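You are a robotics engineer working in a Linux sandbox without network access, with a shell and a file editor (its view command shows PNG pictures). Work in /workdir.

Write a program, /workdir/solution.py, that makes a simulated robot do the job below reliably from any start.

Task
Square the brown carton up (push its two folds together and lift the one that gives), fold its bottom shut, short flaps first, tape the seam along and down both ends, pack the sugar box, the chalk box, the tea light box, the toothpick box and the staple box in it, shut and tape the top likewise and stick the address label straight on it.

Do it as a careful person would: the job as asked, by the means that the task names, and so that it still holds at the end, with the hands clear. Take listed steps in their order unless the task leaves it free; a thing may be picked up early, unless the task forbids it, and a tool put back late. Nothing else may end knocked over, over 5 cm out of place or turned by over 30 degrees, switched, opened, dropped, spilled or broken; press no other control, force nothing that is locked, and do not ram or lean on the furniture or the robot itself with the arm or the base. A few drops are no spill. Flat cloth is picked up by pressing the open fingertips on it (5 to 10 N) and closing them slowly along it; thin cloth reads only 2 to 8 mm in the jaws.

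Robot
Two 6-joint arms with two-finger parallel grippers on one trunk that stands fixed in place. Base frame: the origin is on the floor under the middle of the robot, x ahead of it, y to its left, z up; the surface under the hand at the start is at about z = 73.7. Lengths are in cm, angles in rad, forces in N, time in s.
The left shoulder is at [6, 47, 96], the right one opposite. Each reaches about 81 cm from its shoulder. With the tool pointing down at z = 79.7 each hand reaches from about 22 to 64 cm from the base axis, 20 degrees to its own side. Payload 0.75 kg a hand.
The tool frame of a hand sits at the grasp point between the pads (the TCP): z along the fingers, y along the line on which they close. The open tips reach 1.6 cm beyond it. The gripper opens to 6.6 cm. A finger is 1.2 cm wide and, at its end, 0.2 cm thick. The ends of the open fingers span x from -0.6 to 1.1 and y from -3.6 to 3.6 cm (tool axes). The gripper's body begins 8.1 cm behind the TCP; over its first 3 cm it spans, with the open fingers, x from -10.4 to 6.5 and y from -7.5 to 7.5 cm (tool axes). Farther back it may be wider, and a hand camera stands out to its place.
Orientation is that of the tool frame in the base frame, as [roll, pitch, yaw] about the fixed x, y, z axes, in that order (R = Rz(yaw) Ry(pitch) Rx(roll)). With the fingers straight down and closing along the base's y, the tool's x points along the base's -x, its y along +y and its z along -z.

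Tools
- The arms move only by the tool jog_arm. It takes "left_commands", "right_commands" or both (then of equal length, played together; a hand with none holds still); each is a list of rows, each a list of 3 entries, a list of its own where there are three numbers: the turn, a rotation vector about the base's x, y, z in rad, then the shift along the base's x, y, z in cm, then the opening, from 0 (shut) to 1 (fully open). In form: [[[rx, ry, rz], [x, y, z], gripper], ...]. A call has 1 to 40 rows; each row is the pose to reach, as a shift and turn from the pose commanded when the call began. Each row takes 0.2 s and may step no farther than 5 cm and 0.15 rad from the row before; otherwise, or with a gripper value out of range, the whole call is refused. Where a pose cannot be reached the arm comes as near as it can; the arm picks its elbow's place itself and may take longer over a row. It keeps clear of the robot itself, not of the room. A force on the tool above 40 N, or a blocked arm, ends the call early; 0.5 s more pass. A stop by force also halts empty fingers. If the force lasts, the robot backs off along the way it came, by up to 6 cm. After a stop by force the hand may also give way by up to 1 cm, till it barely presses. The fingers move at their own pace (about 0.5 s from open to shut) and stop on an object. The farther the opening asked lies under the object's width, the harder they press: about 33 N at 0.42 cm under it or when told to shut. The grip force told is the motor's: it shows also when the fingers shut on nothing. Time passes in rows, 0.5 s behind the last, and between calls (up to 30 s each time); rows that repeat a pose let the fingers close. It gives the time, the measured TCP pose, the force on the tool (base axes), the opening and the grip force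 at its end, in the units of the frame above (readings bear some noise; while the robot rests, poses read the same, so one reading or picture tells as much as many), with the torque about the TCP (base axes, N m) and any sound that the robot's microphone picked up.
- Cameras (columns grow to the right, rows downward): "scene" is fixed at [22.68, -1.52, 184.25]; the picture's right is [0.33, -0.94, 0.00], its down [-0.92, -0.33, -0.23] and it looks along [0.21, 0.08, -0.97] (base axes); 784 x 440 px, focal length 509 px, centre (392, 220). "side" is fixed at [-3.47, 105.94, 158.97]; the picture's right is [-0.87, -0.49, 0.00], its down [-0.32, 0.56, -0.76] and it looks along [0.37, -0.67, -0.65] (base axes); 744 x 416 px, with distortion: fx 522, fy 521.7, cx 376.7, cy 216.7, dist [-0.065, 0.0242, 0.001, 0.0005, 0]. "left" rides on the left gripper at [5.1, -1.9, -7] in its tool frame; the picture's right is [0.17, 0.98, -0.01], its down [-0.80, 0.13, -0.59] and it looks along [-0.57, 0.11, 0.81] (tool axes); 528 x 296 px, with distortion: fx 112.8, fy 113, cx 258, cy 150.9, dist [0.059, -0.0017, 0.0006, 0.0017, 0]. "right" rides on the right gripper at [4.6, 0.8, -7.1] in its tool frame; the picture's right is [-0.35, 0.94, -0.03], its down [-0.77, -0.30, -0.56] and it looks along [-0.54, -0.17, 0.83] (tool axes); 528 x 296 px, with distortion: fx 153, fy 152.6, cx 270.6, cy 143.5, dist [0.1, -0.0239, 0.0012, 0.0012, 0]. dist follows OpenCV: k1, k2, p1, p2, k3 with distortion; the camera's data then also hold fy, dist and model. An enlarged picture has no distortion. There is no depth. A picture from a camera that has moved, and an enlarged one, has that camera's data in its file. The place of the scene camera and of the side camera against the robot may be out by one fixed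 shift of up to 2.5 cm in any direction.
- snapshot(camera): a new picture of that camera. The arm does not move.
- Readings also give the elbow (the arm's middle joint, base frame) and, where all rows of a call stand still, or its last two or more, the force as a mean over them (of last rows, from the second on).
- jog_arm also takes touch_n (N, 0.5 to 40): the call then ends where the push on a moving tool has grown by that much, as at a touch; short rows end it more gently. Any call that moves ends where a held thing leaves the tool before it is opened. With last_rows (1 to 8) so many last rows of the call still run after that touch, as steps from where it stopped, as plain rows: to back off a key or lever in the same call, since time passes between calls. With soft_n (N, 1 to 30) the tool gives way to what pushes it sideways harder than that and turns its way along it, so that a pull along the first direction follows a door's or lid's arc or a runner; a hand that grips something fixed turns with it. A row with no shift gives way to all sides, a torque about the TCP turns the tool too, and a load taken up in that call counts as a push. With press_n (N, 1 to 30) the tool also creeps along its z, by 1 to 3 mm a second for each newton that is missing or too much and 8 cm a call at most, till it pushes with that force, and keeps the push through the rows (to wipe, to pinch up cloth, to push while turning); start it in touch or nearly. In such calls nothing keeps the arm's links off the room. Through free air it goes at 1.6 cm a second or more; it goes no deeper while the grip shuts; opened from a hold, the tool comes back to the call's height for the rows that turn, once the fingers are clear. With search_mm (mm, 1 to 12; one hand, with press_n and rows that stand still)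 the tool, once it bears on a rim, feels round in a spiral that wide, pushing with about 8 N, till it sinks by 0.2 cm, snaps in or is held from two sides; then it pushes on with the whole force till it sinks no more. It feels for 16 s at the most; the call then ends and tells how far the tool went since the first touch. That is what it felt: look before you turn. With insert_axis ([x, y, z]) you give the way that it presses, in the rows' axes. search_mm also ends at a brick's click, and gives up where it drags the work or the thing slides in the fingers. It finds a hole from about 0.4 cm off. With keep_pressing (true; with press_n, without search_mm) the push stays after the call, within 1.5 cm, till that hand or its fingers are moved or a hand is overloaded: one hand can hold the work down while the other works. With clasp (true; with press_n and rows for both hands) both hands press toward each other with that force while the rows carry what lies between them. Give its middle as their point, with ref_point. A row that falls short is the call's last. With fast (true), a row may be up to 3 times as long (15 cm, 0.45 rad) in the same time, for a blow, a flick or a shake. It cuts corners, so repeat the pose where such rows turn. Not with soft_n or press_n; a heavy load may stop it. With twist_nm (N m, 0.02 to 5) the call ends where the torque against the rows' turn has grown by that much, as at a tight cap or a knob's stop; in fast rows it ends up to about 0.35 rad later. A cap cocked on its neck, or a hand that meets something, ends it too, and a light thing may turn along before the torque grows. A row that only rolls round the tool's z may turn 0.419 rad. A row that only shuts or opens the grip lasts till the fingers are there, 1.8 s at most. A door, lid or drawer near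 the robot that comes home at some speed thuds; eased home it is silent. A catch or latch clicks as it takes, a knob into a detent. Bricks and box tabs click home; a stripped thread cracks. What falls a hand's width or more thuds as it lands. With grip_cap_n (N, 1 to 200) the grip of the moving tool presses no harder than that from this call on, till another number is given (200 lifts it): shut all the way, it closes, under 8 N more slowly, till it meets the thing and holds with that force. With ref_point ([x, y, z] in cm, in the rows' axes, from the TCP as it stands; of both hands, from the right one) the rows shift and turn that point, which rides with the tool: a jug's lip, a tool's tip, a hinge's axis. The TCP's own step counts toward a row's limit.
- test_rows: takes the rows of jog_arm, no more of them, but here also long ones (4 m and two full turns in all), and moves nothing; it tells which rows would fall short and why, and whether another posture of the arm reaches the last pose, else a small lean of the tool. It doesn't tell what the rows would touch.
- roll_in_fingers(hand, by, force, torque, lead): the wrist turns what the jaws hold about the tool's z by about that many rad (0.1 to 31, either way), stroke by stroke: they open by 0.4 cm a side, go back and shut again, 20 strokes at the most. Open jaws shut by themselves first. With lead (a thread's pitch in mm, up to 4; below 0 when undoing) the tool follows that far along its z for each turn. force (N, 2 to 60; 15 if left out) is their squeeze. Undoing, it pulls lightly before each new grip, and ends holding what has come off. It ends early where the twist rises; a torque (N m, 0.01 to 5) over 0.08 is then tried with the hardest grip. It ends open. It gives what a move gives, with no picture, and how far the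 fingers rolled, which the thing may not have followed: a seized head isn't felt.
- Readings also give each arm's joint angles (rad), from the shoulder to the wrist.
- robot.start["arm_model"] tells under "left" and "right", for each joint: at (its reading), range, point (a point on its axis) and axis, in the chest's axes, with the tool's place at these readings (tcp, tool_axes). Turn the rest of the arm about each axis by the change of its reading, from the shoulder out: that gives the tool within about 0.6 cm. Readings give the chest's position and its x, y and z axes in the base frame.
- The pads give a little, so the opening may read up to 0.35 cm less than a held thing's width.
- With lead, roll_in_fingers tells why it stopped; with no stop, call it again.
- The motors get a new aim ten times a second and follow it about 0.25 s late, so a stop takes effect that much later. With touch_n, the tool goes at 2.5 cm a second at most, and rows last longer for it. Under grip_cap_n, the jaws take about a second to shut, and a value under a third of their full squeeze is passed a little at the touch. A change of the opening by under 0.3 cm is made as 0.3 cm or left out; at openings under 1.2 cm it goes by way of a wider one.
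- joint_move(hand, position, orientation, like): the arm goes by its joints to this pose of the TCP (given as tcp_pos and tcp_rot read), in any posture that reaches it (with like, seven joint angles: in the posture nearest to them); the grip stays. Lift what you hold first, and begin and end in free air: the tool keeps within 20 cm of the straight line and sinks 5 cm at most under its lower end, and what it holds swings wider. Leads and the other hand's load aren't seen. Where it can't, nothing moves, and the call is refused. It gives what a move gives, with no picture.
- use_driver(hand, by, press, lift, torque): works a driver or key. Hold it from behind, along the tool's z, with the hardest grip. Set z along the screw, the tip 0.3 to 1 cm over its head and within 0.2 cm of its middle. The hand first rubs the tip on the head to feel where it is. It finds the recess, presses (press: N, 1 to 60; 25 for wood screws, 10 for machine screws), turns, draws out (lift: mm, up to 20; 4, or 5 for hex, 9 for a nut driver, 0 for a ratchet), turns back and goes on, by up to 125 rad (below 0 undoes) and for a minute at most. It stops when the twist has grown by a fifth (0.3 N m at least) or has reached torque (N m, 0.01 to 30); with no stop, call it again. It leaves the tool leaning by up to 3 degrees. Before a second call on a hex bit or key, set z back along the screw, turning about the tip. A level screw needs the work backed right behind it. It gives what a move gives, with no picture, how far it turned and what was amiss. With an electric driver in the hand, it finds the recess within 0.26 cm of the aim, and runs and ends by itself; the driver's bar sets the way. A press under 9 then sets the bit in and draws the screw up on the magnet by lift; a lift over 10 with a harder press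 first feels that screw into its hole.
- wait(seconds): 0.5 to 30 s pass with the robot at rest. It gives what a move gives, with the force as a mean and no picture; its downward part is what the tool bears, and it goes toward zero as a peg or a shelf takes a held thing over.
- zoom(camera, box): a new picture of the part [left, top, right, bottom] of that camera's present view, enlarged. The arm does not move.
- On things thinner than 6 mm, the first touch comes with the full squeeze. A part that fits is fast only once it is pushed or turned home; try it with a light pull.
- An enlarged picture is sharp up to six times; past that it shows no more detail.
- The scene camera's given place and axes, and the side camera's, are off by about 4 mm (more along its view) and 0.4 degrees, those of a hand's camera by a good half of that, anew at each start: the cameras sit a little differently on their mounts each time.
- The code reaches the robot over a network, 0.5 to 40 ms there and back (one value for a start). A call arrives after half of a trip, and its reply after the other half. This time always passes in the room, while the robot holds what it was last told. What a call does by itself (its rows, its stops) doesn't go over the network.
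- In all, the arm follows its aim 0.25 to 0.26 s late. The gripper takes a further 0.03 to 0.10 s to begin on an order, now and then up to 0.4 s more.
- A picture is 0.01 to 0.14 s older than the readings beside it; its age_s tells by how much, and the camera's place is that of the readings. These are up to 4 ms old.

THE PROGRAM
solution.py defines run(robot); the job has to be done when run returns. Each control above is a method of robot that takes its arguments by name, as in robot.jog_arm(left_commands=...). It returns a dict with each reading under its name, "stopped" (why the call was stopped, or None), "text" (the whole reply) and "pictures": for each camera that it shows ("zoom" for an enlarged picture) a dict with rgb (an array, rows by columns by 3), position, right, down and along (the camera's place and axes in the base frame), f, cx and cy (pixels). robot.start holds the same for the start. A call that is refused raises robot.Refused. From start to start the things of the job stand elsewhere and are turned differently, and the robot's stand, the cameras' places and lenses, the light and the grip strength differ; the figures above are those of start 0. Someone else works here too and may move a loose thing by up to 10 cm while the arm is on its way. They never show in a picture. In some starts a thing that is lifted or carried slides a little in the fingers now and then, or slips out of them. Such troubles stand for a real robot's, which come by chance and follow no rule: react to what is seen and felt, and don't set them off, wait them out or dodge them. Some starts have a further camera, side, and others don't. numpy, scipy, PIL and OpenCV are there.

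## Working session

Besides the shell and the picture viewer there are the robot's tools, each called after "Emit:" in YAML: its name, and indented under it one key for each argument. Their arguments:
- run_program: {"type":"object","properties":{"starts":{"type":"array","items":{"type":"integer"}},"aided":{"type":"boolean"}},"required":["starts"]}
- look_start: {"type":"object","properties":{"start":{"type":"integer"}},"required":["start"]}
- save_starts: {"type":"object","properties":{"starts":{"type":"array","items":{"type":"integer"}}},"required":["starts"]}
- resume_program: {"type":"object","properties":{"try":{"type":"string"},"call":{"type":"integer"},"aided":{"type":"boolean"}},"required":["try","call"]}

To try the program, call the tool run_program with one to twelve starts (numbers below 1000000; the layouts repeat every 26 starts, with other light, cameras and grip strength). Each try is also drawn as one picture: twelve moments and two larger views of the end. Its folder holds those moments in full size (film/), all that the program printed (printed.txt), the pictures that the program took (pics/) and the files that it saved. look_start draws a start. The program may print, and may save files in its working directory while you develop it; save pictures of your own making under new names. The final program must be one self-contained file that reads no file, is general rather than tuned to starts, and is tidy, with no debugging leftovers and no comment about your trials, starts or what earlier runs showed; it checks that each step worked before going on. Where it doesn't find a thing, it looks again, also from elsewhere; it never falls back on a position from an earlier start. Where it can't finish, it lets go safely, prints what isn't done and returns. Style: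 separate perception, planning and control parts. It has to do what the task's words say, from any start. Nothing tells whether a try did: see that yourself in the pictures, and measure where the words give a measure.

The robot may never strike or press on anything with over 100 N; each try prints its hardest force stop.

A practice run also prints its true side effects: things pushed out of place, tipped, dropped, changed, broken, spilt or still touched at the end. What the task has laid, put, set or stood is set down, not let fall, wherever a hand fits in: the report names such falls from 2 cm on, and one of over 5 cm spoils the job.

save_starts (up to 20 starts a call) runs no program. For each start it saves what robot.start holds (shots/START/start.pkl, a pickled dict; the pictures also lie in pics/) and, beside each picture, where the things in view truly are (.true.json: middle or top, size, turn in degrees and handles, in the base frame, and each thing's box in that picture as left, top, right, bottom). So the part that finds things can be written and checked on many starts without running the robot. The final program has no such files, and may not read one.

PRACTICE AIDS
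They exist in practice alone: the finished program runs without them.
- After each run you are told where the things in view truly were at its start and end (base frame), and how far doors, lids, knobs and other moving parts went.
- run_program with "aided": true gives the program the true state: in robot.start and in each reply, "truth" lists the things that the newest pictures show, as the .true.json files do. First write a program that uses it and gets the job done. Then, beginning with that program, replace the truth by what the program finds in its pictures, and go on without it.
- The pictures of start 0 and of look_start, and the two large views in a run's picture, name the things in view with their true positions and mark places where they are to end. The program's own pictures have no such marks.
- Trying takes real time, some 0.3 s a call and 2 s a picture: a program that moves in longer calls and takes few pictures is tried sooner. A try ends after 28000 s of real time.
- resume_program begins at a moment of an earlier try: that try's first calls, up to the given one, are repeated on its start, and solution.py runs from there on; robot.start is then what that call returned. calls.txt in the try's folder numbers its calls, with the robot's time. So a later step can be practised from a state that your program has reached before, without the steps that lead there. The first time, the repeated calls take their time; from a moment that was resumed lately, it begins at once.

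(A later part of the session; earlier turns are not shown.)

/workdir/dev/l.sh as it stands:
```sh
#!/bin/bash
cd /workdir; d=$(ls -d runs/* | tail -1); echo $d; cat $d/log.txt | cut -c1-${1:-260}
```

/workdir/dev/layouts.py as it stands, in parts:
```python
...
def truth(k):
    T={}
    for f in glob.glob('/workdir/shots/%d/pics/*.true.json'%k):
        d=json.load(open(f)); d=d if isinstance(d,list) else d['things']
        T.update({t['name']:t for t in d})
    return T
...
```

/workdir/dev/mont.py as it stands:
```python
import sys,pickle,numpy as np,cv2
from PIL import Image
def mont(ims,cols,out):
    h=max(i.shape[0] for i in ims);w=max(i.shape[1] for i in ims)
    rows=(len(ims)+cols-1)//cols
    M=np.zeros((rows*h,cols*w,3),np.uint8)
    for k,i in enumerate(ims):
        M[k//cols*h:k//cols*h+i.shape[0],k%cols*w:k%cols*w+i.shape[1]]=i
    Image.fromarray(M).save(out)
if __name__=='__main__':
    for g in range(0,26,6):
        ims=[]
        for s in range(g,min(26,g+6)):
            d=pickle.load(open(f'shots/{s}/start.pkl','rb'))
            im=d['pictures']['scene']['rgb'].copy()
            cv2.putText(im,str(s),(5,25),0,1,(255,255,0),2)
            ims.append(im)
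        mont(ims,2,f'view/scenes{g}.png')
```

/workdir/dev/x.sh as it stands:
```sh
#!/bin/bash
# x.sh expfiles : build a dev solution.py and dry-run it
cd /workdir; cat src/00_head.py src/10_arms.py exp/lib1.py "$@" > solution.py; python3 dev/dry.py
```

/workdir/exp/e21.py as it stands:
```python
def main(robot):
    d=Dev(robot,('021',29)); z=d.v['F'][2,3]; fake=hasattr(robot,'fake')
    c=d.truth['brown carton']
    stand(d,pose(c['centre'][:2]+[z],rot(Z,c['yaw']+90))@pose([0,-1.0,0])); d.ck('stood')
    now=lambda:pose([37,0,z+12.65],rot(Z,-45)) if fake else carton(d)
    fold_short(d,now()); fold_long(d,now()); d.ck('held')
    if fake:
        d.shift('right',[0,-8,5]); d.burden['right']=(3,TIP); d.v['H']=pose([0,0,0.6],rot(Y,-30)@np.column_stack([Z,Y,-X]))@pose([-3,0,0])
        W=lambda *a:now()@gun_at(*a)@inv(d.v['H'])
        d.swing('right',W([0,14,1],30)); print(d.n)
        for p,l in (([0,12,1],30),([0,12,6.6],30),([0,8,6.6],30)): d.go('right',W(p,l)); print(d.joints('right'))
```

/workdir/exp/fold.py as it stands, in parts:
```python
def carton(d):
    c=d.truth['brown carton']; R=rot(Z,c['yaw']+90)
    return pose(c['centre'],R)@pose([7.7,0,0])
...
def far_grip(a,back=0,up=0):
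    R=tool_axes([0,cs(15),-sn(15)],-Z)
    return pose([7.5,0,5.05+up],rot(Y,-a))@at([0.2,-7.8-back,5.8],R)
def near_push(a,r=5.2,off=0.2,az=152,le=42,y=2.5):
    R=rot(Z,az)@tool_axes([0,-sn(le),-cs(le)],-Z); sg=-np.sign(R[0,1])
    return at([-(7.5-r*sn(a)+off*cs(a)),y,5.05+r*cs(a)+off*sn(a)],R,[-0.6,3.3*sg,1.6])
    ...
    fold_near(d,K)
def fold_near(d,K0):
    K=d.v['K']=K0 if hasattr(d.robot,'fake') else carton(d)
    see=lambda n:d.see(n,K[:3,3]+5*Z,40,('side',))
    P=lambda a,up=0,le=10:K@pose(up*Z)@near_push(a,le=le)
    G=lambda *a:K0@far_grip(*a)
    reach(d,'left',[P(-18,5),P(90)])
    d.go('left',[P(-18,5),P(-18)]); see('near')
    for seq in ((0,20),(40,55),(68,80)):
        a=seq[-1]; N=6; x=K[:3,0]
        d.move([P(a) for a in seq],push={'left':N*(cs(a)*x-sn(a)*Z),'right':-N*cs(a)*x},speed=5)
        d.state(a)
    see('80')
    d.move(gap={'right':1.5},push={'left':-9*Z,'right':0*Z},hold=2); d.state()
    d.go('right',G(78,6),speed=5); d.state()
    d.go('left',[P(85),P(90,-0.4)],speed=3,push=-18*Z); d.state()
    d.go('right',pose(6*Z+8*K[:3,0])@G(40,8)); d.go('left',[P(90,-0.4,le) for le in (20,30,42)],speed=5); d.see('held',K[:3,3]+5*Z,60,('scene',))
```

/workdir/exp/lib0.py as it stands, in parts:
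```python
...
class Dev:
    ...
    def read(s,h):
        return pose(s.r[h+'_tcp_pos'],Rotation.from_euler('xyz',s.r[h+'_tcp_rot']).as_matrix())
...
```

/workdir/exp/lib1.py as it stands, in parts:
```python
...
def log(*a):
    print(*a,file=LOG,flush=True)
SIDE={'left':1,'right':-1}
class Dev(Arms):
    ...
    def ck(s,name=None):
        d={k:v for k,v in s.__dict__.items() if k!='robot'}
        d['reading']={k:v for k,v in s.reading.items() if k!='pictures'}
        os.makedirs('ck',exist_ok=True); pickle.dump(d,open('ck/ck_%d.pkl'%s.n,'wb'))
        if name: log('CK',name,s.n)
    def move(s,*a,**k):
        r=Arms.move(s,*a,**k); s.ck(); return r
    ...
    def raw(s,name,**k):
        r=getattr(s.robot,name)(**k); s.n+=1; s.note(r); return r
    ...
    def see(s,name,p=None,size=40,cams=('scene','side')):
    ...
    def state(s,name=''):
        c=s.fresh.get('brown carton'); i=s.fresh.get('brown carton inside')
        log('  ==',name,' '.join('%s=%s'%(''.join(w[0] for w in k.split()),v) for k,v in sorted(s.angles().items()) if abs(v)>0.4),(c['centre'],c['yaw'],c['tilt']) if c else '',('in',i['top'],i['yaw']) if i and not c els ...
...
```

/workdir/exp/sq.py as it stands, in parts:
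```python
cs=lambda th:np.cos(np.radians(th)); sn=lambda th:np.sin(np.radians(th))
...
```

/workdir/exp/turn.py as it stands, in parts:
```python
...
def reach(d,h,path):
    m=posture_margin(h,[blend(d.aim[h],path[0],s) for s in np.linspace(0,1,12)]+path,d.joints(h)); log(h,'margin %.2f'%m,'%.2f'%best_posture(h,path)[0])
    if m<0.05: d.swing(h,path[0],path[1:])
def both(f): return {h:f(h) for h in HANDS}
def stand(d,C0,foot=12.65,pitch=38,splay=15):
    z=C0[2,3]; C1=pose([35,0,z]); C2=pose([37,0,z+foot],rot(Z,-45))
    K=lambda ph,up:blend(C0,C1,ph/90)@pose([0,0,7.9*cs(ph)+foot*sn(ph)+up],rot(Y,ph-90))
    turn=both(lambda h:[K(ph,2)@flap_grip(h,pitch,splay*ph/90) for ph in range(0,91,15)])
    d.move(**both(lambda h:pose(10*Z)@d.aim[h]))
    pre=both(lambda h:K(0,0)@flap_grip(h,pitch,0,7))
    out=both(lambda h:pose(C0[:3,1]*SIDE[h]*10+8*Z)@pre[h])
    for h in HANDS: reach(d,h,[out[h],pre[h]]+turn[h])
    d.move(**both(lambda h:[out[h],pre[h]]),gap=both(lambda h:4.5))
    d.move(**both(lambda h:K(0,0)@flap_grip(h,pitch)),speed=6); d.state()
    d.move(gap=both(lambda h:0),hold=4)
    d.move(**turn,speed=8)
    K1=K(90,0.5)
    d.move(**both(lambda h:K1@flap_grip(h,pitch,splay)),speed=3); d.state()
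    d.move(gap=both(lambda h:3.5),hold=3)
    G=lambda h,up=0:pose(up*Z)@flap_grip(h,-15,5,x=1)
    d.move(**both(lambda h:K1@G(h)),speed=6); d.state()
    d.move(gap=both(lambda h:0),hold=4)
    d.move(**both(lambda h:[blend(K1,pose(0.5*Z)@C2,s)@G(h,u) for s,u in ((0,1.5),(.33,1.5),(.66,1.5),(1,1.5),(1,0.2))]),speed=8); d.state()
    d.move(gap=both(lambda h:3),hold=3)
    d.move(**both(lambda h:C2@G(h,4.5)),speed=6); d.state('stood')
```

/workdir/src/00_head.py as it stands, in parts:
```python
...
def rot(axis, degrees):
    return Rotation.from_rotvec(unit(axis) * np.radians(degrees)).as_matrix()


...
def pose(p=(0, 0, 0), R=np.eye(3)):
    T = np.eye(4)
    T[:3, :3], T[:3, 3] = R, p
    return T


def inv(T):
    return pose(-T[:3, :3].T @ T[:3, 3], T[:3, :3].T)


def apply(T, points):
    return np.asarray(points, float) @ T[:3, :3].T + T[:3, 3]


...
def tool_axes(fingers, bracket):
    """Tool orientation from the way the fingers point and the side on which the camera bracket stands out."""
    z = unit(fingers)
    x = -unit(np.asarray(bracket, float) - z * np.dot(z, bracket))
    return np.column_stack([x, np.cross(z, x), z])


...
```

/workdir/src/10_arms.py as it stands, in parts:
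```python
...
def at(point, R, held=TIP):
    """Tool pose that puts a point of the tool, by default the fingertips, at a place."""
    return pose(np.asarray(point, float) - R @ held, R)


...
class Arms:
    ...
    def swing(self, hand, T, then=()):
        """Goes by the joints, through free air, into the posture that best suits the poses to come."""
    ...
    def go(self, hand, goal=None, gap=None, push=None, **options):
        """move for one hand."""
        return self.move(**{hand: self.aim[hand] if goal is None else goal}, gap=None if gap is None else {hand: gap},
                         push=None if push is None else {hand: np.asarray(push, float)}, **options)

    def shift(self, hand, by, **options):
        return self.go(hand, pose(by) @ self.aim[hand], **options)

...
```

View /workdir/view/a.png

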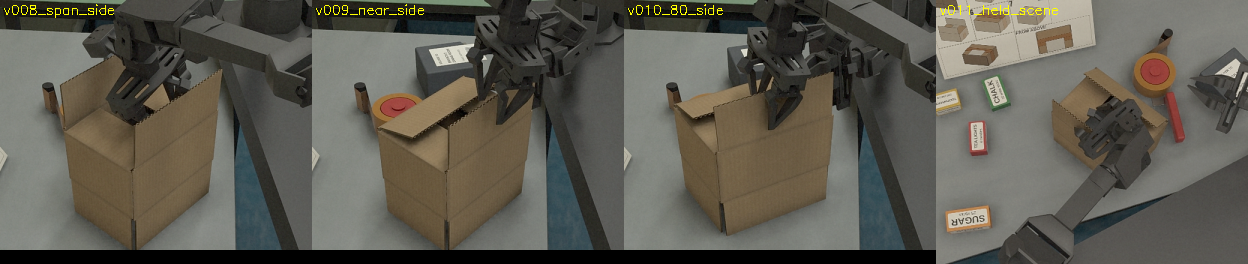

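```bash
cd /workdir && grep -h '==' runs/033*/log.txt | tail -5; cut -c1-150 runs/038*/log.txt | head -30; echo; grep -A12 '== near' runs/040*/log.txt | cut -c1-150; grep -A8 'def near_push' runs/038*/solution.py | head -8
```

```text
  == near bb=65.5 bt=1.5 bw=92.4 fb=8.5 lb=87.1 rb=89.0 rw=87.6 ([31.6, 0.5, 85.8], -94.0, 90) 
  == 68 bb=65.9 bw=92.1 fb=24.0 lb=87.5 lw=87.9 rb=89.0 rw=87.9 ([31.9, -0.2, 85.9], -92.0, 90) 
  ==  bb=59.6 bw=92.1 fb=25.0 lb=87.5 lw=87.9 rb=88.8 rw=87.9 ([31.9, -0.3, 85.8], -92.0, 90) 
  ==  bb=35.9 bw=91.7 fb=9.2 lb=83.2 lw=88.3 rb=87.6 rw=88.3 ([34.1, -0.2, 85.8], -80.0, 90) 
  == held bb=34.6 bw=91.4 fb=12.8 ft=-0.7 lb=83.3 rb=87.1 rw=88.6 ([34.2, -0.4, 85.8], -79.0, 90) 
left margin -0.4805351509859075 (np.float64(0.22287892168478285), array([-1.15,  0.67,  0.72,  0.1 ,  1.45,  2.83]))
#53 l [32.3 -6.3 96.6] e [ 0.13  0.11 -0.09] 0.2 F [  6 -10   1] o 6.6
  == near bb=65.1 bt=1.6 bw=92.6 fb=-1.4 lb=86.9 rb=89.0 rw=87.4 ([31.5, 0.5, 85.9], -93.0, 90) 
#55 l [33.5 -6.7 97.1] e [-0.45 -0.21  0.09] 0.5 F [-6  9 -2] o 6.6
#55 r [40.1 -7.5 93.2] e [0.   0.09 0.26] 1.5 F [ 1 -1  3] o 0.29
  == 0 bb=65.3 bt=1.5 bw=92.5 fb=2.3 lb=87.0 rb=89.0 rw=87.5 ([31.6, 0.4, 85.8], -93.0, 90) 
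#56 l [35.  -7.  96.8] e [-0.95 -0.46 -0.  ] 1.5 F [ -1 -10   2] o 6.6
#56 r [40.  -7.7 92.8] e [ 0.09 -0.07  0.16] 1.2 F [6 1 2] o 0.29
  == 20 bb=70.5 bt=1.5 bw=92.5 fb=14.0 lb=87.6 rb=89.2 rw=87.5 ([31.9, 0.2, 85.8], -94.0, 90) 
#57 l [36.8 -7.3 96. ] e [-0.86 -0.68  0.02] 1.1 F [ -1 -10   3] o 6.6
#57 r [39.9 -7.7 92.4] e [ 0.09 -0.12  0.11] 1.3 F [6 2 3] o 0.26
  == 40 bb=74.8 bt=1.5 bw=92.4 fb=31.6 lb=88.2 rb=89.3 rw=87.6 ([31.9, 0.2, 85.8], -94.0, 90) 
#58 l [37.8 -7.4 95.1] e [-0.93 -0.75  0.15] 1.1 F [-1 -8  3] o 6.6
#58 r [39.8 -7.7 92.1] e [ 0.06 -0.03  0.12] 1.4 F [4 1 3] o 0.29
  == 55 bb=77.9 bt=1.4 bw=92.6 fb=43.0 lb=88.6 rb=89.4 rw=87.4 ([31.9, 0.2, 85.8], -94.0, 90) 
#59 l [38.4 -7.4 94.3] e [-0.94 -0.75  0.49] 1.2 F [ 1 -8  6] o 6.6
#59 r [39.8 -7.6 92. ] e [ 0.02 -0.02  0.09] 1.1 F [2 0 2] o 0.26
  == 68 bb=78.2 bt=1.2 bw=92.6 fb=53.8 lb=88.8 rb=89.4 rw=87.4 ([31.9, 0.3, 85.8], -94.0, 90) 
#60 l [38.9 -7.3 93.3] e [-0.83 -0.63  0.58] 1.4 F [-3  0  5] o 6.6
#60 r [39.7 -7.6 92. ] e [-0.07  0.05  0.05] 1.1 F [2 2 3] o 0.26
  == 80 bb=78.3 bw=92.6 fb=67.0 lb=89.1 lw=87.4 rb=89.4 rw=87.4 ([31.8, 0.3, 85.8], -94.0, 90) 
  == 80 bb=78.3 bw=92.6 fb=67.1 lb=89.1 lw=87.4 rb=89.4 rw=87.4 ([31.8, 0.3, 85.8], -94.0, 90) 
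#62 l [39.  -7.2 93.2] e [-0.73 -0.58  0.53] 0.9 F [-4  2  6] o 6.6
#62 r [39.8 -7.6 92.5] e [0.06 0.03 0.52] 1.4 F [ 0 -1  7] o 1.25
  ==  bb=72.6 bw=92.6 fb=67.8 lb=89.1 lw=87.4 rb=89.4 rw=87.4 ([31.8, 0.3, 85.8], -94.0, 90) 
#63 l [39.  -7.2 93.2] e [-0.72 -0.54  0.49] 0.8 F [-2  1  6] o 6.6
#63 r [ 40.  -13.6  92. ] e [ 0.05  0.05 -0.11] 0.1 F [ 3  2 -4] o 1.48
  ==  bb=72.8 bw=92.6 fb=68.3 lb=89.1 lw=87.4 rb=89.3 rw=87.4 ([31.8, 0.3, 85.8], -94.0, 90) 
#64 l [39.3 -7.2 92. ] e [-0.56 -0.48  0.33] 0.7 F [ 1 -4 11] o 6.6
  == held bb=83.7 bw=92.6 fb=81.6 lb=89.5 lw=87.4 rb=89.5 rw=87.4 ([31.8, 0.3, 85.8], -94.0, 90) 

  == near bb=78.1 bw=92.6 fb=-0.6 lb=88.4 lw=87.4 rb=89.4 rw=87.4 ([33.4, 5.5, 85.8], -136.0, 89) 
#62 l [36.8  3.4 96.1] e [0.42 0.41 0.15] 0.8 F [-5  9  1] o 6.6
#62 r [32.3 -6.2 92.4] e [-0.5   0.57  0.25] 1.3 F [ 1 -4  1] o 0.31
  == 20 bb=77.9 bw=91.3 fb=6.9 lb=88.7 lw=88.7 rb=89.2 rw=88.7 ([34.0, 5.4, 85.8], -141.0, 90) 
#63 l [38.7  1.9 94.2] e [0.52 0.63 0.06] 1.0 F [-7 12  3] o 6.6
#63 r [32.5 -6.4 92.3] e [-0.25  0.39  0.22] 1.3 F [ 0 -3  2] o 0.31
  == 55 bb=78.4 bw=87.6 fb=8.1 lb=89.4 lw=92.4 rb=88.5 rw=92.4 ([36.0, 4.3, 85.8], -153.0, 90) 
#64 l [39.5  1.2 92.2] e [0.68 0.59 0.1 ] 1.0 F [-5  8  4] o 6.6
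#64 r [33.2 -7.  92.3] e [ 0.42 -0.16  0.25] 1.6 F [ 1 -3  4] o 0.31
  == 80 bb=78.2 bw=87.6 fb=4.0 lb=89.4 lw=92.4 rb=88.4 rw=92.4 ([37.3, 3.5, 85.8], -156.0, 90) 
  == 80 bb=78.2 bw=87.6 fb=3.9 lb=89.4 lw=92.4 rb=88.4 rw=92.4 ([37.3, 3.5, 85.8], -156.0, 90) 
#66 l [39.6  1.2 92. ] e [ 0.73  0.63 -0.14] 1.2 F [-1  4  4] o 6.6
#66 r [33.2 -6.9 92.8] e [ 0.45 -0.14  0.72] 1.5 F [-3 -7 10] o 1.33
def near_push(a,r=5.8,off=0.2):
    az=45; le=np.interp(a,[10,65],[18,40])
    R=rot(Z,az)@tool_axes([0,-sn(le),-cs(le)],-Z); sg=-np.sign(R[0,1])
    return at([-(7.5-r*sn(a)+off*cs(a)),-8.7,5.05+r*cs(a)+off*sn(a)],R,[-0.6,3.3*sg,1.6])
def fold_short(d,K):
    P=lambda h,a,up=0:K@pose(up*Z)@short_push(h,a,5.0,0.4,np.interp(a,[90,135],[20,6]))
    for h in HANDS: reach(d,h,[P(h,-20,5),P(h,135)])
    d.move(**{h:[P(h,-20,5),P(h,-20)] for h in HANDS},gap={h:0 for h in HANDS})
```

```bash
cd /workdir && python3 - <<'E'
s=open('exp/fold.py').read()
s=s[:s.index('def fold_near')]+'''def fold_near(d,K0):
    K=d.v['K']=K0 if hasattr(d.robot,'fake') else carton(d)
    P=lambda a,up=0:K@pose(up*Z)@near_push(a,5.6,0.2,45,np.interp(a,[10,65],[18,35]),-8.5)
    G=lambda *a:K0@far_grip(*a)
    reach(d,'left',[P(-18,5),P(90)])
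    d.go('left',[P(-18,5),P(-18)])
    for seq in ((0,20),(40,55),(68,80)):
        a=seq[-1]; N=6; x=K[:3,0]
        d.move([P(a) for a in seq],push={'left':N*(cs(a)*x-sn(a)*Z),'right':-N*cs(a)*x},speed=5)
        d.state(a)
    d.move(gap={'right':1.5},push={'left':-9*Z,'right':0*Z},hold=2); d.state()
    d.go('right',G(78,6),speed=5); d.state()
    d.go('left',[P(85),P(90,-0.4)],speed=3,push=-18*Z); d.state()
    d.go('right',pose(6*Z+8*K[:3,0])@G(40,8)); d.raw('wait',seconds=15)
    d.go('left',[P(90,3),P(90,8)],speed=5,push=0*Z); d.see('rest',K[:3,3]+5*Z,40,('side',))
def hold_flaps(d,K,le=35,y=2.5):
    P=lambda up:K@pose(up*Z)@near_push(90,4.6,0.2,152,le,y)
    reach(d,'left',[P(8),P(0)])
    d.go('left',P(8)); d.go('left',P(2),speed=5,push=-8*Z); d.state()
    d.go('left',P(-0.4),speed=3,push=-18*Z); d.see('held',K[:3,3]+5*Z,40,('side',))
'''
open('exp/fold.py','w').write(s)
E
cat > exp/e22.py <<'E'
def main(robot):
    d=Dev(robot,('040',58))
    K0=d.aim['right']@inv(far_grip(80))
    fold_near(d,K0); d.ck('rest'); hold_flaps(d,carton(d)); d.ck('held')
E
dev/x.sh exp/sq.py exp/turn.py exp/fold.py exp/gun.py exp/e22.py
```

```text
DRY call 61 arms 2.4 finger finger 3 / 4
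DRY call 62 arms 1.0 finger finger 3 / 4
DRY call 63 arms 1.0 finger finger 0 / 4
DRY call 64 arms 1.5 finger finger 0 / 7
DRY swing 70 left
DRY ok
```

Emit:
resume_program:
  try: "040_start8"
  call: 58
  aided: true

```text
start 8: the program ran to its end; ended at 141 s after 16 calls; force stops 0; side effects: branch carton back is still touched; branch carton left bottom is still touched; branch carton back bottom is still touched; picture: runs/041_start8/film.png
truly, at the start (base frame, cm): brown carton middle [35.6, 12.9, 73.4], turned -95.0 degrees; sugar box middle [36.2, 35.0, 75.0], turned 71.0 degrees; brown carton inside top [31.1, 13.2, 81.0], turned -95.0 degrees; chalk box middle [64.1, 14.6, 74.3], turned -6.0 degrees; tea light box middle [54.4, 24.1, 74.9], turned -22.0 degrees; toothpick box middle [67.4, 27.3, 74.9], turned 80.0 degrees; staple box middle [48.9, 48.4, 74.5], turned 83.0 degrees; address label middle [35.0, -40.8, 80.7], turned -79.0 degrees; brown carton back bottom flap middle [25.5, -1.4, 74.3], turned to 0.0 degrees (shut 90.0, open 0.0); brown carton back wall middle [34.4, -2.1, 74.3], turned to 178.0 degrees (shut 90.0, open 0.0); brown carton front bottom flap middle [26.7, 13.6, 73.4], turned to 0.0 degrees (shut 90.0, open 0.0); brown carton back top flap middle [43.3, -2.8, 74.3], turned to 0.0 degrees (shut 90.0, open 0.0); brown carton left bottom flap middle [27.3, 16.5, 74.0], turned to 0.0 degrees (shut 90.0, open 0.0); brown carton left wall middle [35.8, 15.9, 74.0], turned to 2.0 degrees (shut 90.0, open 0.0); brown carton front top flap middle [44.4, 12.2, 73.4], turned to 0.0 degrees (shut 90.0, open 0.0); brown carton left top flap middle [44.3, 15.2, 74.0], turned to 0.0 degrees (shut 90.0,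 open 0.0)
truly, at the end (base frame, cm): brown carton middle [34.9, 10.3, 85.8], turned -147.0 degrees; sugar box middle [36.2, 35.0, 75.0], turned 71.0 degrees; brown carton inside top [39.1, 3.8, 90.3], turned -147.0 degrees; chalk box middle [64.1, 14.6, 74.3], turned -6.0 degrees; tea light box middle [54.4, 24.1, 74.9], turned -22.0 degrees; toothpick box middle [67.4, 27.3, 74.9], turned 80.0 degrees; staple box middle [48.9, 48.4, 74.5], turned 83.0 degrees; address label middle [35.0, -40.8, 80.7], turned -79.0 degrees; brown carton back bottom flap middle [41.3, -0.5, 93.5], turned to 47.4 degrees (shut 90.0, open 0.0); brown carton back wall middle [42.8, -2.9, 85.8], turned to 92.1 degrees (shut 90.0, open 0.0); brown carton left bottom flap middle [44.5, 7.5, 90.7], turned to 87.7 degrees (shut 90.0, open 0.0); brown carton right bottom flap middle [33.1, -0.2, 90.6], turned to 88.5 degrees (shut 90.0, open 0.0); brown carton front bottom flap middle [34.8, 10.3, 94.7], turned to -0.8 degrees (shut 90.0, open 0.0); brown carton left wall middle [47.8, 9.5, 85.8], turned to 87.9 degrees (shut 90.0, open 0.0); brown carton right wall middle [29.9, -2.1, 85.8], turned to 87.9 degrees (shut 90.0, open 0.0); brown carton back top flap middle [42.9, -3.0, 77.0], turned to -2.6 degrees (shut 90.0, open 0.0)
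truly, parts that move: brown carton back bottom flap turns from 90 (shut) to 0 (open) degrees: 0 at the start, -4.6 to 81.1 on the way, 47.4 at the end; brown carton back wall turns from 90 (shut) to 0 (open) degrees: 178 at the start, 91.1 to 178 on the way, 92.1 at the end; brown carton front bottom flap turns from 90 (shut) to 0 (open) degrees: 0 at the start, -3.1 to 12.5 on the way, -0.8 at the end; brown carton back top flap turns from 90 (shut) to 0 (open) degrees: 0 at the start, -2.6 to 1.7 on the way, -2.6 at the end; brown carton left bottom flap turns from 90 (shut) to 0 (open) degrees: 0 at the start, -15.5 to 130.5 on the way, 87.7 at the end; brown carton left wall turns from 90 (shut) to 0 (open) degrees: 2 at the start, 2 to 88.9 on the way, 87.9 at the end; brown carton front top flap turns from 90 (shut) to 0 (open) degrees: 0 at the start, -2 to 0.9 on the way, 0.9 at the end; brown carton left top flap turns from 90 (shut) to 0 (open) degrees: 0 at the start, 0 to 0 on the way, 0 at the end
```

```bash
cd /workdir && dev/l.sh 170 | grep -v '^#' ; python3 dev/v.py c=4 s=0.6 g=0.7 'v*'
```

```text
runs/041_start8
left margin 0.14 0.43
  == 20 bb=78.8 bt=1.2 bw=92.6 fb=7.8 lb=88.5 rb=89.4 rw=87.4 ([33.3, 5.6, 85.8], -136.0, 90) 
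  == 55 bb=78.7 bt=1.2 bw=92.6 fb=12.5 lb=88.5 rb=89.4 rw=87.4 ([33.4, 5.5, 85.8], -136.0, 90) 
  == 80 bb=78.8 bt=1.7 bw=92.6 fb=8.0 lb=88.5 rb=89.4 rw=87.4 ([34.9, 5.1, 85.8], -141.0, 90) 
  ==  bb=80.8 bw=92.6 fb=1.5 ft=-0.5 lb=88.7 rb=89.5 rw=87.4 ([37.1, 5.6, 85.8], -143.0, 90) 
  ==  bb=80.9 bw=92.6 fb=1.5 ft=-0.5 lb=88.7 rb=89.5 rw=87.4 ([37.1, 5.6, 85.8], -143.0, 90) 
  ==  bb=81.0 bw=92.6 fb=1.5 ft=-2.0 lb=88.7 rb=89.5 rw=87.4 ([37.2, 5.5, 85.8], -143.0, 90) 
  == rest bb=47.2 bw=92.6 fb=1.4 lb=87.1 lw=87.4 rb=88.7 rw=87.4 ([37.3, 6.2, 85.8], -145.0, 90) 
CK rest 69
left margin -1.47 0.44
  ==  bb=57.3 bw=92.6 fb=-0.8 lb=86.0 lw=87.4 rb=88.9 rw=87.4 ([36.2, 8.0, 85.8], -145.0, 90) 
  == held bb=47.4 bt=-2.6 bw=92.1 fb=-0.8 lb=87.7 lw=87.9 rb=88.5 rw=87.9 ([34.9, 10.3, 85.8], -147.0, 90) 
CK held 74
/workdir/runs/041_start8 2
```

View /workdir/view/a.png

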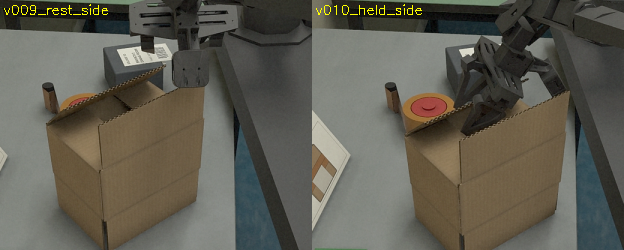

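```bash
cd /workdir && dev/l.sh 150 | head -14; grep -B1 -A8 "for seq in" runs/038*/solution.py | tail -5; grep -n "N=6\|N\*" runs/038*/solution.py
```

```text
runs/041_start8
left margin 0.14 0.43
#59 l [27.6 -0.1 96.5] e [-0.06  0.03  0.12] 0.3 F [ 0 -1  2] o 6.6
#60 l [30.  -2.8 96.6] e [-0.25 -0.11  0.05] 0.6 F [-7  7  0] o 6.6
#60 r [32.6 -6.4 92.3] e [-0.21  0.42  0.19] 1.1 F [ 4 -4  1] o 0.26
  == 20 bb=78.8 bt=1.2 bw=92.6 fb=7.8 lb=88.5 rb=89.4 rw=87.4 ([33.3, 5.6, 85.8], -136.0, 90) 
#61 l [30.4 -5.3 94.9] e [-1.79 -0.76  0.16] 1.6 F [-4 -1  7] o 6.6
#61 r [32.6 -6.5 92.3] e [-0.15  0.35  0.18] 1.2 F [ 4 -1  2] o 0.26
  == 55 bb=78.7 bt=1.2 bw=92.6 fb=12.5 lb=88.5 rb=89.4 rw=87.4 ([33.4, 5.5, 85.8], -136.0, 90) 
#62 l [30.9 -6.2 92.7] e [-1.93 -0.9   0.13] 1.3 F [-5 -2  5] o 6.6
#62 r [33.1 -6.8 92.3] e [ 0.37 -0.03  0.17] 1.3 F [4 1 0] o 0.29
  == 80 bb=78.8 bt=1.7 bw=92.6 fb=8.0 lb=88.5 rb=89.4 rw=87.4 ([34.9, 5.1, 85.8], -141.0, 90) 
#63 l [32.7 -5.3 92.3] e [-0.21 -0.05 -0.26] 0.7 F [-2  2  5] o 6.58
#63 r [32.7 -6.5 92.4] e [-0.07  0.34  0.27] 0.5 F [0 0 0] o 1.48
437:        N=6*min(a/25,1); x=K[:3,0]
438:        d.move(P(a),G(np.interp(a,[0,55],[68,80])),push={'left':N*(cs(a)*x-sn(a)*Z),'right':-N*cs(a)*x},speed=5)
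```

```bash
cd /workdir && sed -i "s/hasattr(d.robot,'fake')/FAKE/; s/hasattr(robot,'fake')/FAKE/" exp/fold.py exp/gun.py exp/e21.py && sed -i "s/^SIDE=/FAKE=os.getcwd()=='\/tmp\/dry'\nSIDE=/" exp/lib1.py && dev/x.sh exp/sq.py exp/turn.py exp/fold.py exp/gun.py exp/e22.py
```

```text
DRY call 61 arms 2.4 finger finger 3 / 4
DRY call 62 arms 1.0 finger finger 3 / 4
DRY call 63 arms 1.0 finger finger 0 / 4
DRY call 64 arms 1.5 finger finger 0 / 7
DRY swing 70 left
DRY ok
```

Emit:
resume_program:
  try: "040_start8"
  call: 58
  aided: true

```text
start 8: the program ran to its end; ended at 141 s after 16 calls; force stops 0; side effects: branch carton back bottom is still touched; branch carton front bottom is still touched; picture: runs/042_start8/film.png
truly, at the start (base frame, cm): brown carton middle [35.6, 12.9, 73.4], turned -95.0 degrees; sugar box middle [36.2, 35.0, 75.0], turned 71.0 degrees; brown carton inside top [31.1, 13.2, 81.0], turned -95.0 degrees; chalk box middle [64.1, 14.6, 74.3], turned -6.0 degrees; tea light box middle [54.4, 24.1, 74.9], turned -22.0 degrees; toothpick box middle [67.4, 27.3, 74.9], turned 80.0 degrees; staple box middle [48.9, 48.4, 74.5], turned 83.0 degrees; address label middle [35.0, -40.8, 80.7], turned -79.0 degrees; brown carton back bottom flap middle [25.5, -1.4, 74.3], turned to 0.0 degrees (shut 90.0, open 0.0); brown carton back wall middle [34.4, -2.1, 74.3], turned to 178.0 degrees (shut 90.0, open 0.0); brown carton front bottom flap middle [26.7, 13.6, 73.4], turned to 0.0 degrees (shut 90.0, open 0.0); brown carton back top flap middle [43.3, -2.8, 74.3], turned to 0.0 degrees (shut 90.0, open 0.0); brown carton left bottom flap middle [27.3, 16.5, 74.0], turned to 0.0 degrees (shut 90.0, open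 0.0); brown carton left wall middle [35.8, 15.9, 74.0], turned to 2.0 degrees (shut 90.0, open 0.0); brown carton front top flap middle [44.4, 12.2, 73.4], turned to 0.0 degrees (shut 90.0, open 0.0); brown carton left top flap middle [44.3, 15.2, 74.0], turned to 0.0 degrees (shut 90.0, open 0.0)
truly, at the end (base frame, cm): brown carton middle [33.6, 5.1, 85.8], turned -135.0 degrees; sugar box middle [36.2, 35.0, 75.0], turned 71.0 degrees; brown carton inside top [39.0, -0.3, 90.3], turned -135.0 degrees; chalk box middle [64.1, 14.6, 74.3], turned -6.0 degrees; tea light box middle [54.4, 24.1, 74.9], turned -22.0 degrees; toothpick box middle [67.4, 27.3, 74.9], turned 80.0 degrees; staple box middle [48.9, 48.4, 74.5], turned 83.0 degrees; address label middle [35.0, -40.8, 80.7], turned -79.0 degrees; brown carton front bottom flap middle [36.3, 2.4, 90.9], turned to 90.3 degrees (shut 90.0, open 0.0); brown carton back bottom flap middle [41.2, -3.6, 90.9], turned to 90.1 degrees (shut 90.0, open 0.0); brown carton left bottom flap middle [43.5, 4.4, 90.5], turned to 90.0 degrees (shut 90.0, open 0.0); brown carton right bottom flap middle [34.0, -5.5, 90.5], turned to 90.0 degrees (shut 90.0, open 0.0); brown carton back wall middle [43.9, -6.3, 85.8], turned to 92.6 degrees (shut 90.0, open 0.0); brown carton left wall middle [46.4, 6.9, 85.8], turned to 87.4 degrees (shut 90.0, open 0.0); brown carton right wall middle [31.1, -8.1, 85.8], turned to 87.4 degrees (shut 90.0, open 0.0); brown carton front top flap middle [33.7, 5.0, 77.0], turned to 2.7 degrees (shut 90.0, open 0.0)
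truly, parts that move: brown carton back bottom flap turns from 90 (shut) to 0 (open) degrees: 0 at the start, 0 to 90.3 on the way, 90.1 at the end; brown carton back wall turns from 90 (shut) to 0 (open) degrees: 178 at the start, 92.4 to 178 on the way, 92.6 at the end; brown carton front bottom flap turns from 90 (shut) to 0 (open) degrees: 0 at the start, -1 to 90.3 on the way, 90.3 at the end; brown carton back top flap turns from 90 (shut) to 0 (open) degrees: 0 at the start, 0 to 1.9 on the way, 1.9 at the end; brown carton left bottom flap turns from 90 (shut) to 0 (open) degrees: 0 at the start, 0 to 90 on the way, 90 at the end; brown carton left wall turns from 90 (shut) to 0 (open) degrees: 2 at the start, 2 to 87.6 on the way, 87.4 at the end; brown carton front top flap turns from 90 (shut) to 0 (open) degrees: 0 at the start, 0 to 2.7 on the way, 2.7 at the end; brown carton left top flap turns from 90 (shut) to 0 (open) degrees: 0 at the start, 0 to 0 on the way, 0 at the end
```

```bash
cd /workdir && dev/l.sh 170 | grep -v '^#' ; python3 dev/v.py c=4 s=0.6 g=0.7 'v*'
```

```text
runs/042_start8
left margin 0.14 0.48
  == 20 bb=80.8 bw=92.6 fb=24.5 lb=88.7 rb=89.5 rw=87.4 ([33.7, 5.2, 86.3], -137.0, 92) 
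  == 55 bb=79.4 bt=1.9 bw=92.6 fb=52.7 lb=88.8 rb=89.4 rw=87.4 ([33.8, 5.1, 85.8], -137.0, 90) 
  == 80 bb=79.6 bw=92.5 fb=75.2 lb=89.3 lw=87.5 rb=89.4 rw=87.5 ([33.9, 5.1, 85.8], -137.0, 90) 
  ==  bb=74.2 bw=92.4 fb=75.4 lb=89.3 lw=87.6 rb=89.4 rw=87.6 ([33.9, 5.1, 85.8], -137.0, 90) 
  ==  bb=74.4 bw=92.6 fb=75.7 lb=89.3 lw=87.4 rb=89.3 rw=87.4 ([33.8, 5.0, 85.8], -136.0, 90) 
  ==  bb=90.2 bw=92.6 fb=90.1 lb=89.9 lw=87.4 rb=89.9 rw=87.4 ([33.8, 5.0, 85.8], -136.0, 90) 
  == rest bb=53.2 bw=92.6 fb=53.1 lb=88.8 lw=87.4 rb=89.1 rw=87.4 ([33.7, 5.0, 85.8], -135.0, 90) 
CK rest 69
left margin -1.64 0.31
  ==  bb=64.6 bw=92.6 fb=66.8 ft=1.4 lb=89.1 lw=87.4 rb=89.1 rw=87.4 ([33.7, 5.0, 85.8], -135.0, 90) 
  == held bb=90.1 bw=92.6 fb=90.3 ft=2.7 lb=90.0 lw=87.4 rb=90.0 rw=87.4 ([33.6, 5.1, 85.8], -135.0, 90) 
CK held 74
/workdir/runs/042_start8 2
```

View /workdir/view/a.png

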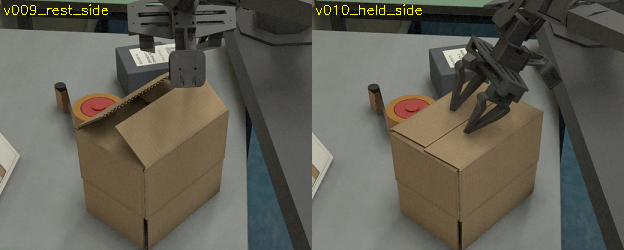

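```bash
cd /workdir; ls runs/00[1-6]*/ | head -60; ls runs/00[1-6]*/pics | head -70 | tr '\n' ' '; ls view pics | tr '\n' ' '
```

```text
runs/003_start0/:
calls.txt
film
film.png
pics
printed.txt
solution.py

runs/004_start0/:
calls.txt
film
film.png
pics
printed.txt
solution.py

runs/005_start0/:
calls.txt
ck_13.pkl
ck_21.pkl
ck_6.pkl
film
film.png
log.txt
pics
printed.txt
solution.py
v001_above_scene.pkl
v001_above_scene.png
v002_above_right.pkl
v002_above_right.png
v003_down_side.pkl
v003_down_side.png
v004_down_right.pkl
v004_down_right.png
v005_shut_side.pkl
v005_shut_side.png
v006_shut_right.pkl
v006_shut_right.png
v007_up_scene.pkl
v007_up_scene.png
v008_up_side.pkl
v008_up_side.png
v009_up_right.pkl
v009_up_right.png
v010_hor_scene.pkl
v010_hor_scene.png
v011_hor_side.pkl
v011_hor_side.png
v012_hor_right.pkl
v012_hor_right.png
v013_hang_scene.pkl
v013_hang_scene.png
v014_hang_side.pkl
v014_hang_side.png
v015_hang_right.pkl
v015_hang_right.png

runs/006_start8/:
calls.txt
runs/003_start0/pics: 000_left.json 000_left.png 000_right.json 000_right.png 000_scene.json 000_scene.png 000_side.json 000_side.png 002_scene.json 002_scene.png 003_zoom.json 003_zoom.png 004_zoom.json 004_zoom.png 005_zoom.json 005_zoom.png 006_zoom.json 006_zoom.png 007_zoom.json 007_zoom.png 008_zoom.json 008_zoom.png 009_zoom.json 009_zoom.png 010_zoom.json 010_zoom.png  runs/004_start0/pics: 000_left.json 000_left.png 000_right.json 000_right.png 000_scene.json 000_scene.png 000_side.json 000_side.png 006_scene.json 006_scene.png 007_side.json 007_side.png 008_left.json 008_left.png 009_right.json 009_right.png 010_zoom.json 010_zoom.png 011_zoom.json 011_zoom.png 012_zoom.json 012_zoom.png  runs/005_start0/pics: 000_left.json 000_left.png 000_right.json 000_right.png 000_scene.json 000_scene.png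 000_side.json 000_side.png 002_zoom.json 002_zoom.png 003_right.json 003_right.png 005_zoom.json 005_zoom.png 006_right.json 006_right.png 009_zoom.json pics:  view: a.png scenes0.png scenes12.png scenes18.png scenes24.png scenes6.png 
```

```bash
cd /workdir && cat > exp/e23.py <<'E'
def main(robot):
    d=Dev(robot,('042',74)); K=carton(d); g=d.truth['red tape gun']; log(g)
    G=pose(g['handles'][0],rot(Z,g['yaw']))
    d.swing('right',pose([22,-35,108],tool_axes(-Z,X)))
    d.see('gun',apply(G,[17,0,0]),22,('scene','side'))
    d.see('nose',apply(G,[22,-2,0]),10,('scene',))
E
dev/x.sh exp/sq.py exp/turn.py exp/fold.py exp/gun.py exp/e23.py; ls runs/00[678]*/*.png | sed 's/.*runs.//' | tr '\n' ' '
```

```text
DRY swing 75 right
DRY ok
006_start8/film.png 006_start8/v001_start_right.png 006_start8/v002_up_side.png 006_start8/v003_up_side.png 006_start8/v004_up_side.png 006_start8/v005_up_side.png 006_start8/v006_up_side.png 006_start8/v007_up_side.png 007_start8/film.png 007_start8/v008_a_side.png 007_start8/v009_b_side.png 007_start8/v010_t_side.png 007_start8/v011_t_side.png 007_start8/v012_t_side.png 007_start8/v013_t_side.png 007_start8/v014_t_side.png 007_start8/v015_t_side.png 007_start8/v016_t_side.png 007_start8/v017_t_side.png 007_start8/v018_t_side.png 007_start8/v019_t_side.png 008_start8/film.png 008_start8/v020_t_side.png 008_start8/v021_t_side.png 008_start8/v022_t_side.png 008_start8/v023_t_side.png 008_start8/v024_t_side.png 008_start8/v025_t_side.png 008_start8/v026_t_side.png 008_start8/v027_t_side.png 
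```

```bash
cd /workdir && python3 dev/v.py c=3 s=0.9 g=0.7 r=7 'v009*' r=8 'v022*' r=3 '004_zoom'
```

```text
/workdir/runs/003_start0 3
```

View /workdir/view/a.png

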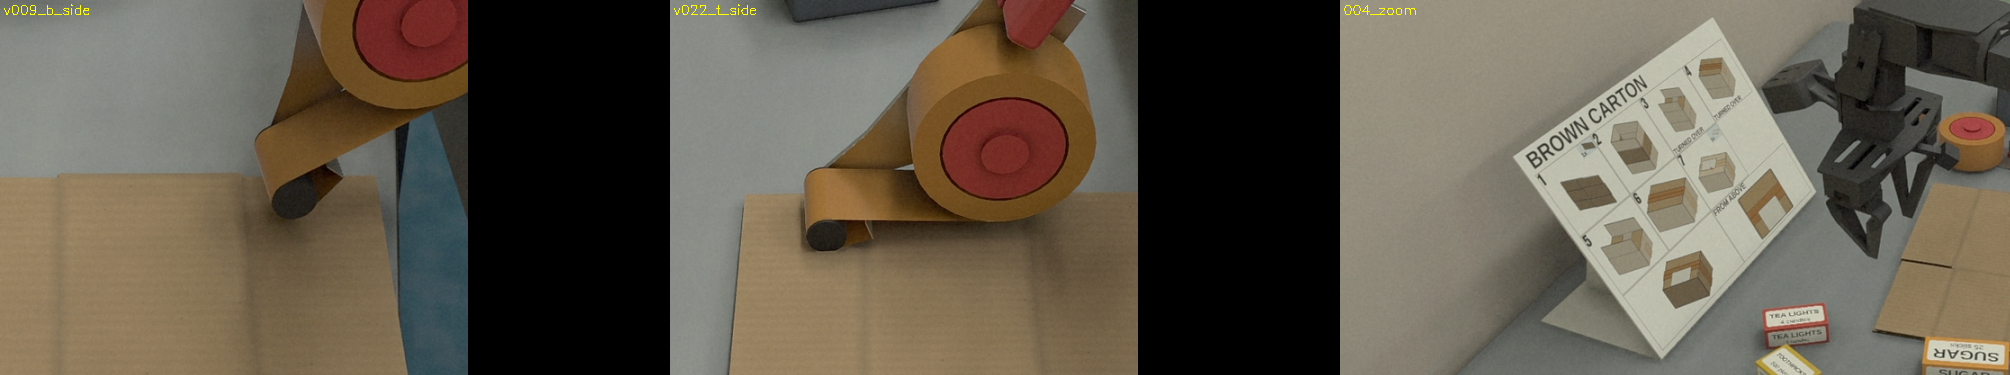

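```bash
cd /workdir
cat > exp/fold.py <<'E'
def carton(d):
    if FAKE: return pose([37,3,85.85],rot(Z,45))
    c=d.truth['brown carton']; R=rot(Z,c['yaw']+90)
    return pose(c['centre'],R)@pose([7.7,0,0])
def short_push(h,a,r=5.0,off=0.4):
    s=SIDE[h]; R=rot(Y,np.interp(a,[40,100],[-18,0]))@rot(X,-s*np.interp(a,[0,40,90,135],[12,20,20,6]))@tool_axes(-Z,[cs(35),s*sn(35),0])
    return at([0,s*(10.5-r*sn(a)+off*cs(a)),4.65+r*cs(a)+off*sn(a)],R)
def fold_short(d,K):
    P=lambda h,a,up=0:K@pose(up*Z)@short_push(h,a)
    d.move(**both(lambda h:[P(h,-20,4.5),P(h,-20)]),gap=both(lambda h:0),speed=8)
    for seq in ((0,20,40),(60,80,100),(120,135)):
        a=seq[-1]; d.move(**both(lambda h:[P(h,a) for a in seq]),push=both(lambda h:-3*(SIDE[h]*cs(a)*K[:3,1]+sn(a)*Z)),speed=8); d.state(a)
    d.raw('wait',seconds=4)
    d.move(**both(lambda h:[P(h,a) for a in (120,90)]),push=both(lambda h:0*Z),speed=8)
    d.move(**both(lambda h:[P(h,60),P(h,20,5)]),speed=8); d.state('back'); d.ck('short')
def far_grip(a,back=0,up=0):
    R=tool_axes([0,-cs(15),-sn(15)],-Z)
    return pose([7.5,0,5.05+up],rot(Y,-a))@at([0.2,7.8+back,5.8],R)
def near_push(a,r=5.6,off=0.2):
    le=np.interp(a,[10,65],[18,35])
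    R=rot(Z,-45)@tool_axes([0,sn(le),-cs(le)],-Z); sg=-np.sign(R[0,1])
    return at([-(7.5-r*sn(a)+off*cs(a)),8.5,5.05+r*cs(a)+off*sn(a)],R,[-0.6,3.3*sg,1.6])
def fold_long(d,K):
    G=lambda *a:K@far_grip(*a)
    S=lambda up:K@at([-0.8,0.95,3.3+up],rot(X,16)@tool_axes(-Z,X))
    d.shift('left',8*K[:3,1]); reach(d,'left',[G(0,8,4),G(0),G(20),G(40),G(60),G(80)])
    d.move([G(0,8,4),G(0,5)],[S(10),S(8)],gap={'right':6.6,'left':5})
    d.go('left',G(0),speed=6); d.go('left',gap=0,hold=3)
    d.go('right',S(0),speed=6); d.state('span')
    d.go('left',[G(a) for a in (15,30,45)],speed=5); d.state()
    d.move([G(45),G(68)],[S(4),S(10)],speed=6); d.go('left',G(80)); d.state(); d.ck('far')
    fold_near(d,K)
def fold_near(d,K0):
    K=carton(d)
    P=lambda a,up=0:K@pose(up*Z)@near_push(a)
    G=lambda *a:K0@far_grip(*a)
    reach(d,'right',[P(-18,5),P(90)])
    d.go('right',[P(-18,5),P(-18)])
    for seq in ((0,20),(40,55),(68,80)):
        a=seq[-1]; N=6; x=K[:3,0]
        d.move(right=[P(a) for a in seq],push={'right':N*(cs(a)*x-sn(a)*Z),'left':-N*cs(a)*x},speed=5)
        d.state(a)
    d.move(gap={'left':1.5},push={'right':-9*Z,'left':0*Z},hold=2); d.state()
    d.go('left',G(78,6),speed=5); d.state()
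    d.go('right',[P(85),P(90,-0.4)],speed=3,push=-18*Z); d.state()
    d.go('left',pose(8*Z+4*K[:3,0])@G(40,10)); d.raw('wait',seconds=12)
    d.go('right',[P(90,3),P(90,9)],speed=5,push=0*Z); d.see('rest',K[:3,3]+5*Z,40,('side',))
def hold_pose(up=0,y=5,le=30): return at([0,y,5.25+up],tool_axes([0,-sn(le),-cs(le)],Z),[1.1,0,1.6])
def hold_flaps(d,K):
    P=lambda up:K@hold_pose(up)
    reach(d,'left',[P(9),P(0)])
    d.go('left',P(9),gap=6.6); d.go('left',P(2),speed=5,push=-8*Z); d.state()
    d.go('left',P(-0.4),speed=3,push=-18*Z); d.state('held')
E
sed -i 's/C2=pose(\[37,0,z+foot\],rot(Z,-45))/C2=pose([37,3,z+foot],rot(Z,45))/' exp/turn.py
cat > exp/e24.py <<'E'
def main(robot):
    d=Dev(robot,('021',29)); z=d.v['F'][2,3]
    c=d.truth['brown carton']
    stand(d,pose(c['centre'][:2]+[z],rot(Z,c['yaw']+90))@pose([0,-1.0,0])); d.ck('stood')
    fold_short(d,carton(d)); fold_long(d,carton(d)); d.ck('rest'); d.see('all',[40,-10,80],70,('scene',)); log(d.truth['red tape gun'])
E
dev/x.sh exp/sq.py exp/turn.py exp/fold.py exp/gun.py exp/e24.py
```

```text
DRY call 32 left 1.1 cam platform 5 / 6
DRY call 32 right 1.1 cam platform 5 / 6
DRY call 33 left 1.1 cam platform 0 / 5
DRY call 33 right 1.1 cam platform 0 / 5
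DRY call 44 arms 2.9 rail rail 5 / 6
DRY call 45 arms 1.3 rail rail 2 / 3
DRY call 47 arms 1.5 rail rail 0 / 3
DRY swing 50 left
tions)
           ~~~~~~~~~^^^^^^^^^^^^^^^^
  File "/workdir/solution.py", line 236, in play
    poses = self.commands(hand, path, pushes)
  File "/workdir/dev/dry.py", line 45, in com
    def com(d,h,path,*a): f.paths[h]=path; return cm(d,h,path,*a)
                                                  ~~^^^^^^^^^^^^^
  File "/workdir/solution.py", line 200, in commands
    raise Halt(f"the {hand} hand cannot reach {T[:3, 3].round()}")
<run_path>.Halt: the right hand cannot reach [ 37.   2. 101.]
```

```bash
cd /workdir && cat dev/layouts.py | head -40; python3 dev/layouts.py; ls -la view
```

```text
import json,glob,numpy as np,cv2,sys
sys.path.insert(0,'/workdir/dev')
from mont import mont
def truth(k):
    T={}
    for f in glob.glob('/workdir/shots/%d/pics/*.true.json'%k):
        d=json.load(open(f)); d=d if isinstance(d,list) else d['things']
        T.update({t['name']:t for t in d})
    return T
if __name__=='__main__':
  ims=[]
  for k in range(26):
    T=truth(k);im=np.full((200,400,3),255,np.uint8)
    px=lambda p:np.c_[(62-np.array(p)[:,1])*3,(80-np.array(p)[:,0])*3].astype(np.int32)
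    def rect(c,s,yaw,col):
        a=np.radians(yaw);R=np.array([[np.cos(a),-np.sin(a)],[np.sin(a),np.cos(a)]])
        cv2.polylines(im,[px(np.array([[-.5,-.5],[.5,-.5],[.5,.5],[-.5,.5]])*s@R.T+c[:2])],True,col,1)
    for x in (20,40,60): cv2.polylines(im,[px([[x,62],[x,-72]])],False,(220,220,220))
    cv2.polylines(im,[px([[15,0],[80,0]])],False,(220,220,220))
    for n,t in T.items():
        if n.endswith('box'): rect(t['centre'],t['size'][:2],t['yaw'],(0,120,0))
        if n=='address label': rect(t['centre'],t['size'][:2],t['yaw'],(0,0,0))
        if n=='red tape gun':
            a=np.radians(t['yaw']);e=np.array([np.cos(a),np.sin(a)]);nn=np.array([-e[1],e[0]]);h=np.array(t['handles'][0][:2])
            rect(h,[12,2.2],t['yaw'],(255,0,0));cv2.circle(im,tuple(px([h+14.1*e+2.75*nn])[0]),16,(255,0,0));cv2.circle(im,tuple(px([h+23.55*e-3.35*nn])[0]),4,(255,0,0))
        if n=='brown carton inside':
            a=np.radians(t['yaw']);u=np.array([np.cos(a),np.sin(a)]);v=np.array([-u[1],u[0]]);rect(np.array(t['top'][:2])+4.45*v+7.5*u,[36,25.3],t['yaw'],(160,100,0))
    cv2.putText(im,str(k),(3,16),0,.6,(0,0,255));im[-1]=0;im[:,-1]=0;ims.append(im)
  mont(ims,4,'/workdir/view/a.png')
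total 11504
drwxr-xr-x  2 agent agent    4096 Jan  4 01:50 .
drwxr-xr-x 11 agent agent    4096 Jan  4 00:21 ..
-rw-r--r--  1 agent agent   41281 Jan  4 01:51 a.png
-rw-r--r--  1 agent agent 2622507 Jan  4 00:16 scenes0.png
-rw-r--r--  1 agent agent 2760458 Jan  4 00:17 scenes12.png
-rw-r--r--  1 agent agent 2735422 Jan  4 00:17 scenes18.png
-rw-r--r--  1 agent agent  889445 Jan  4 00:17 scenes24.png
-rw-r--r--  1 agent agent 2711077 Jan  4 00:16 scenes6.png
```

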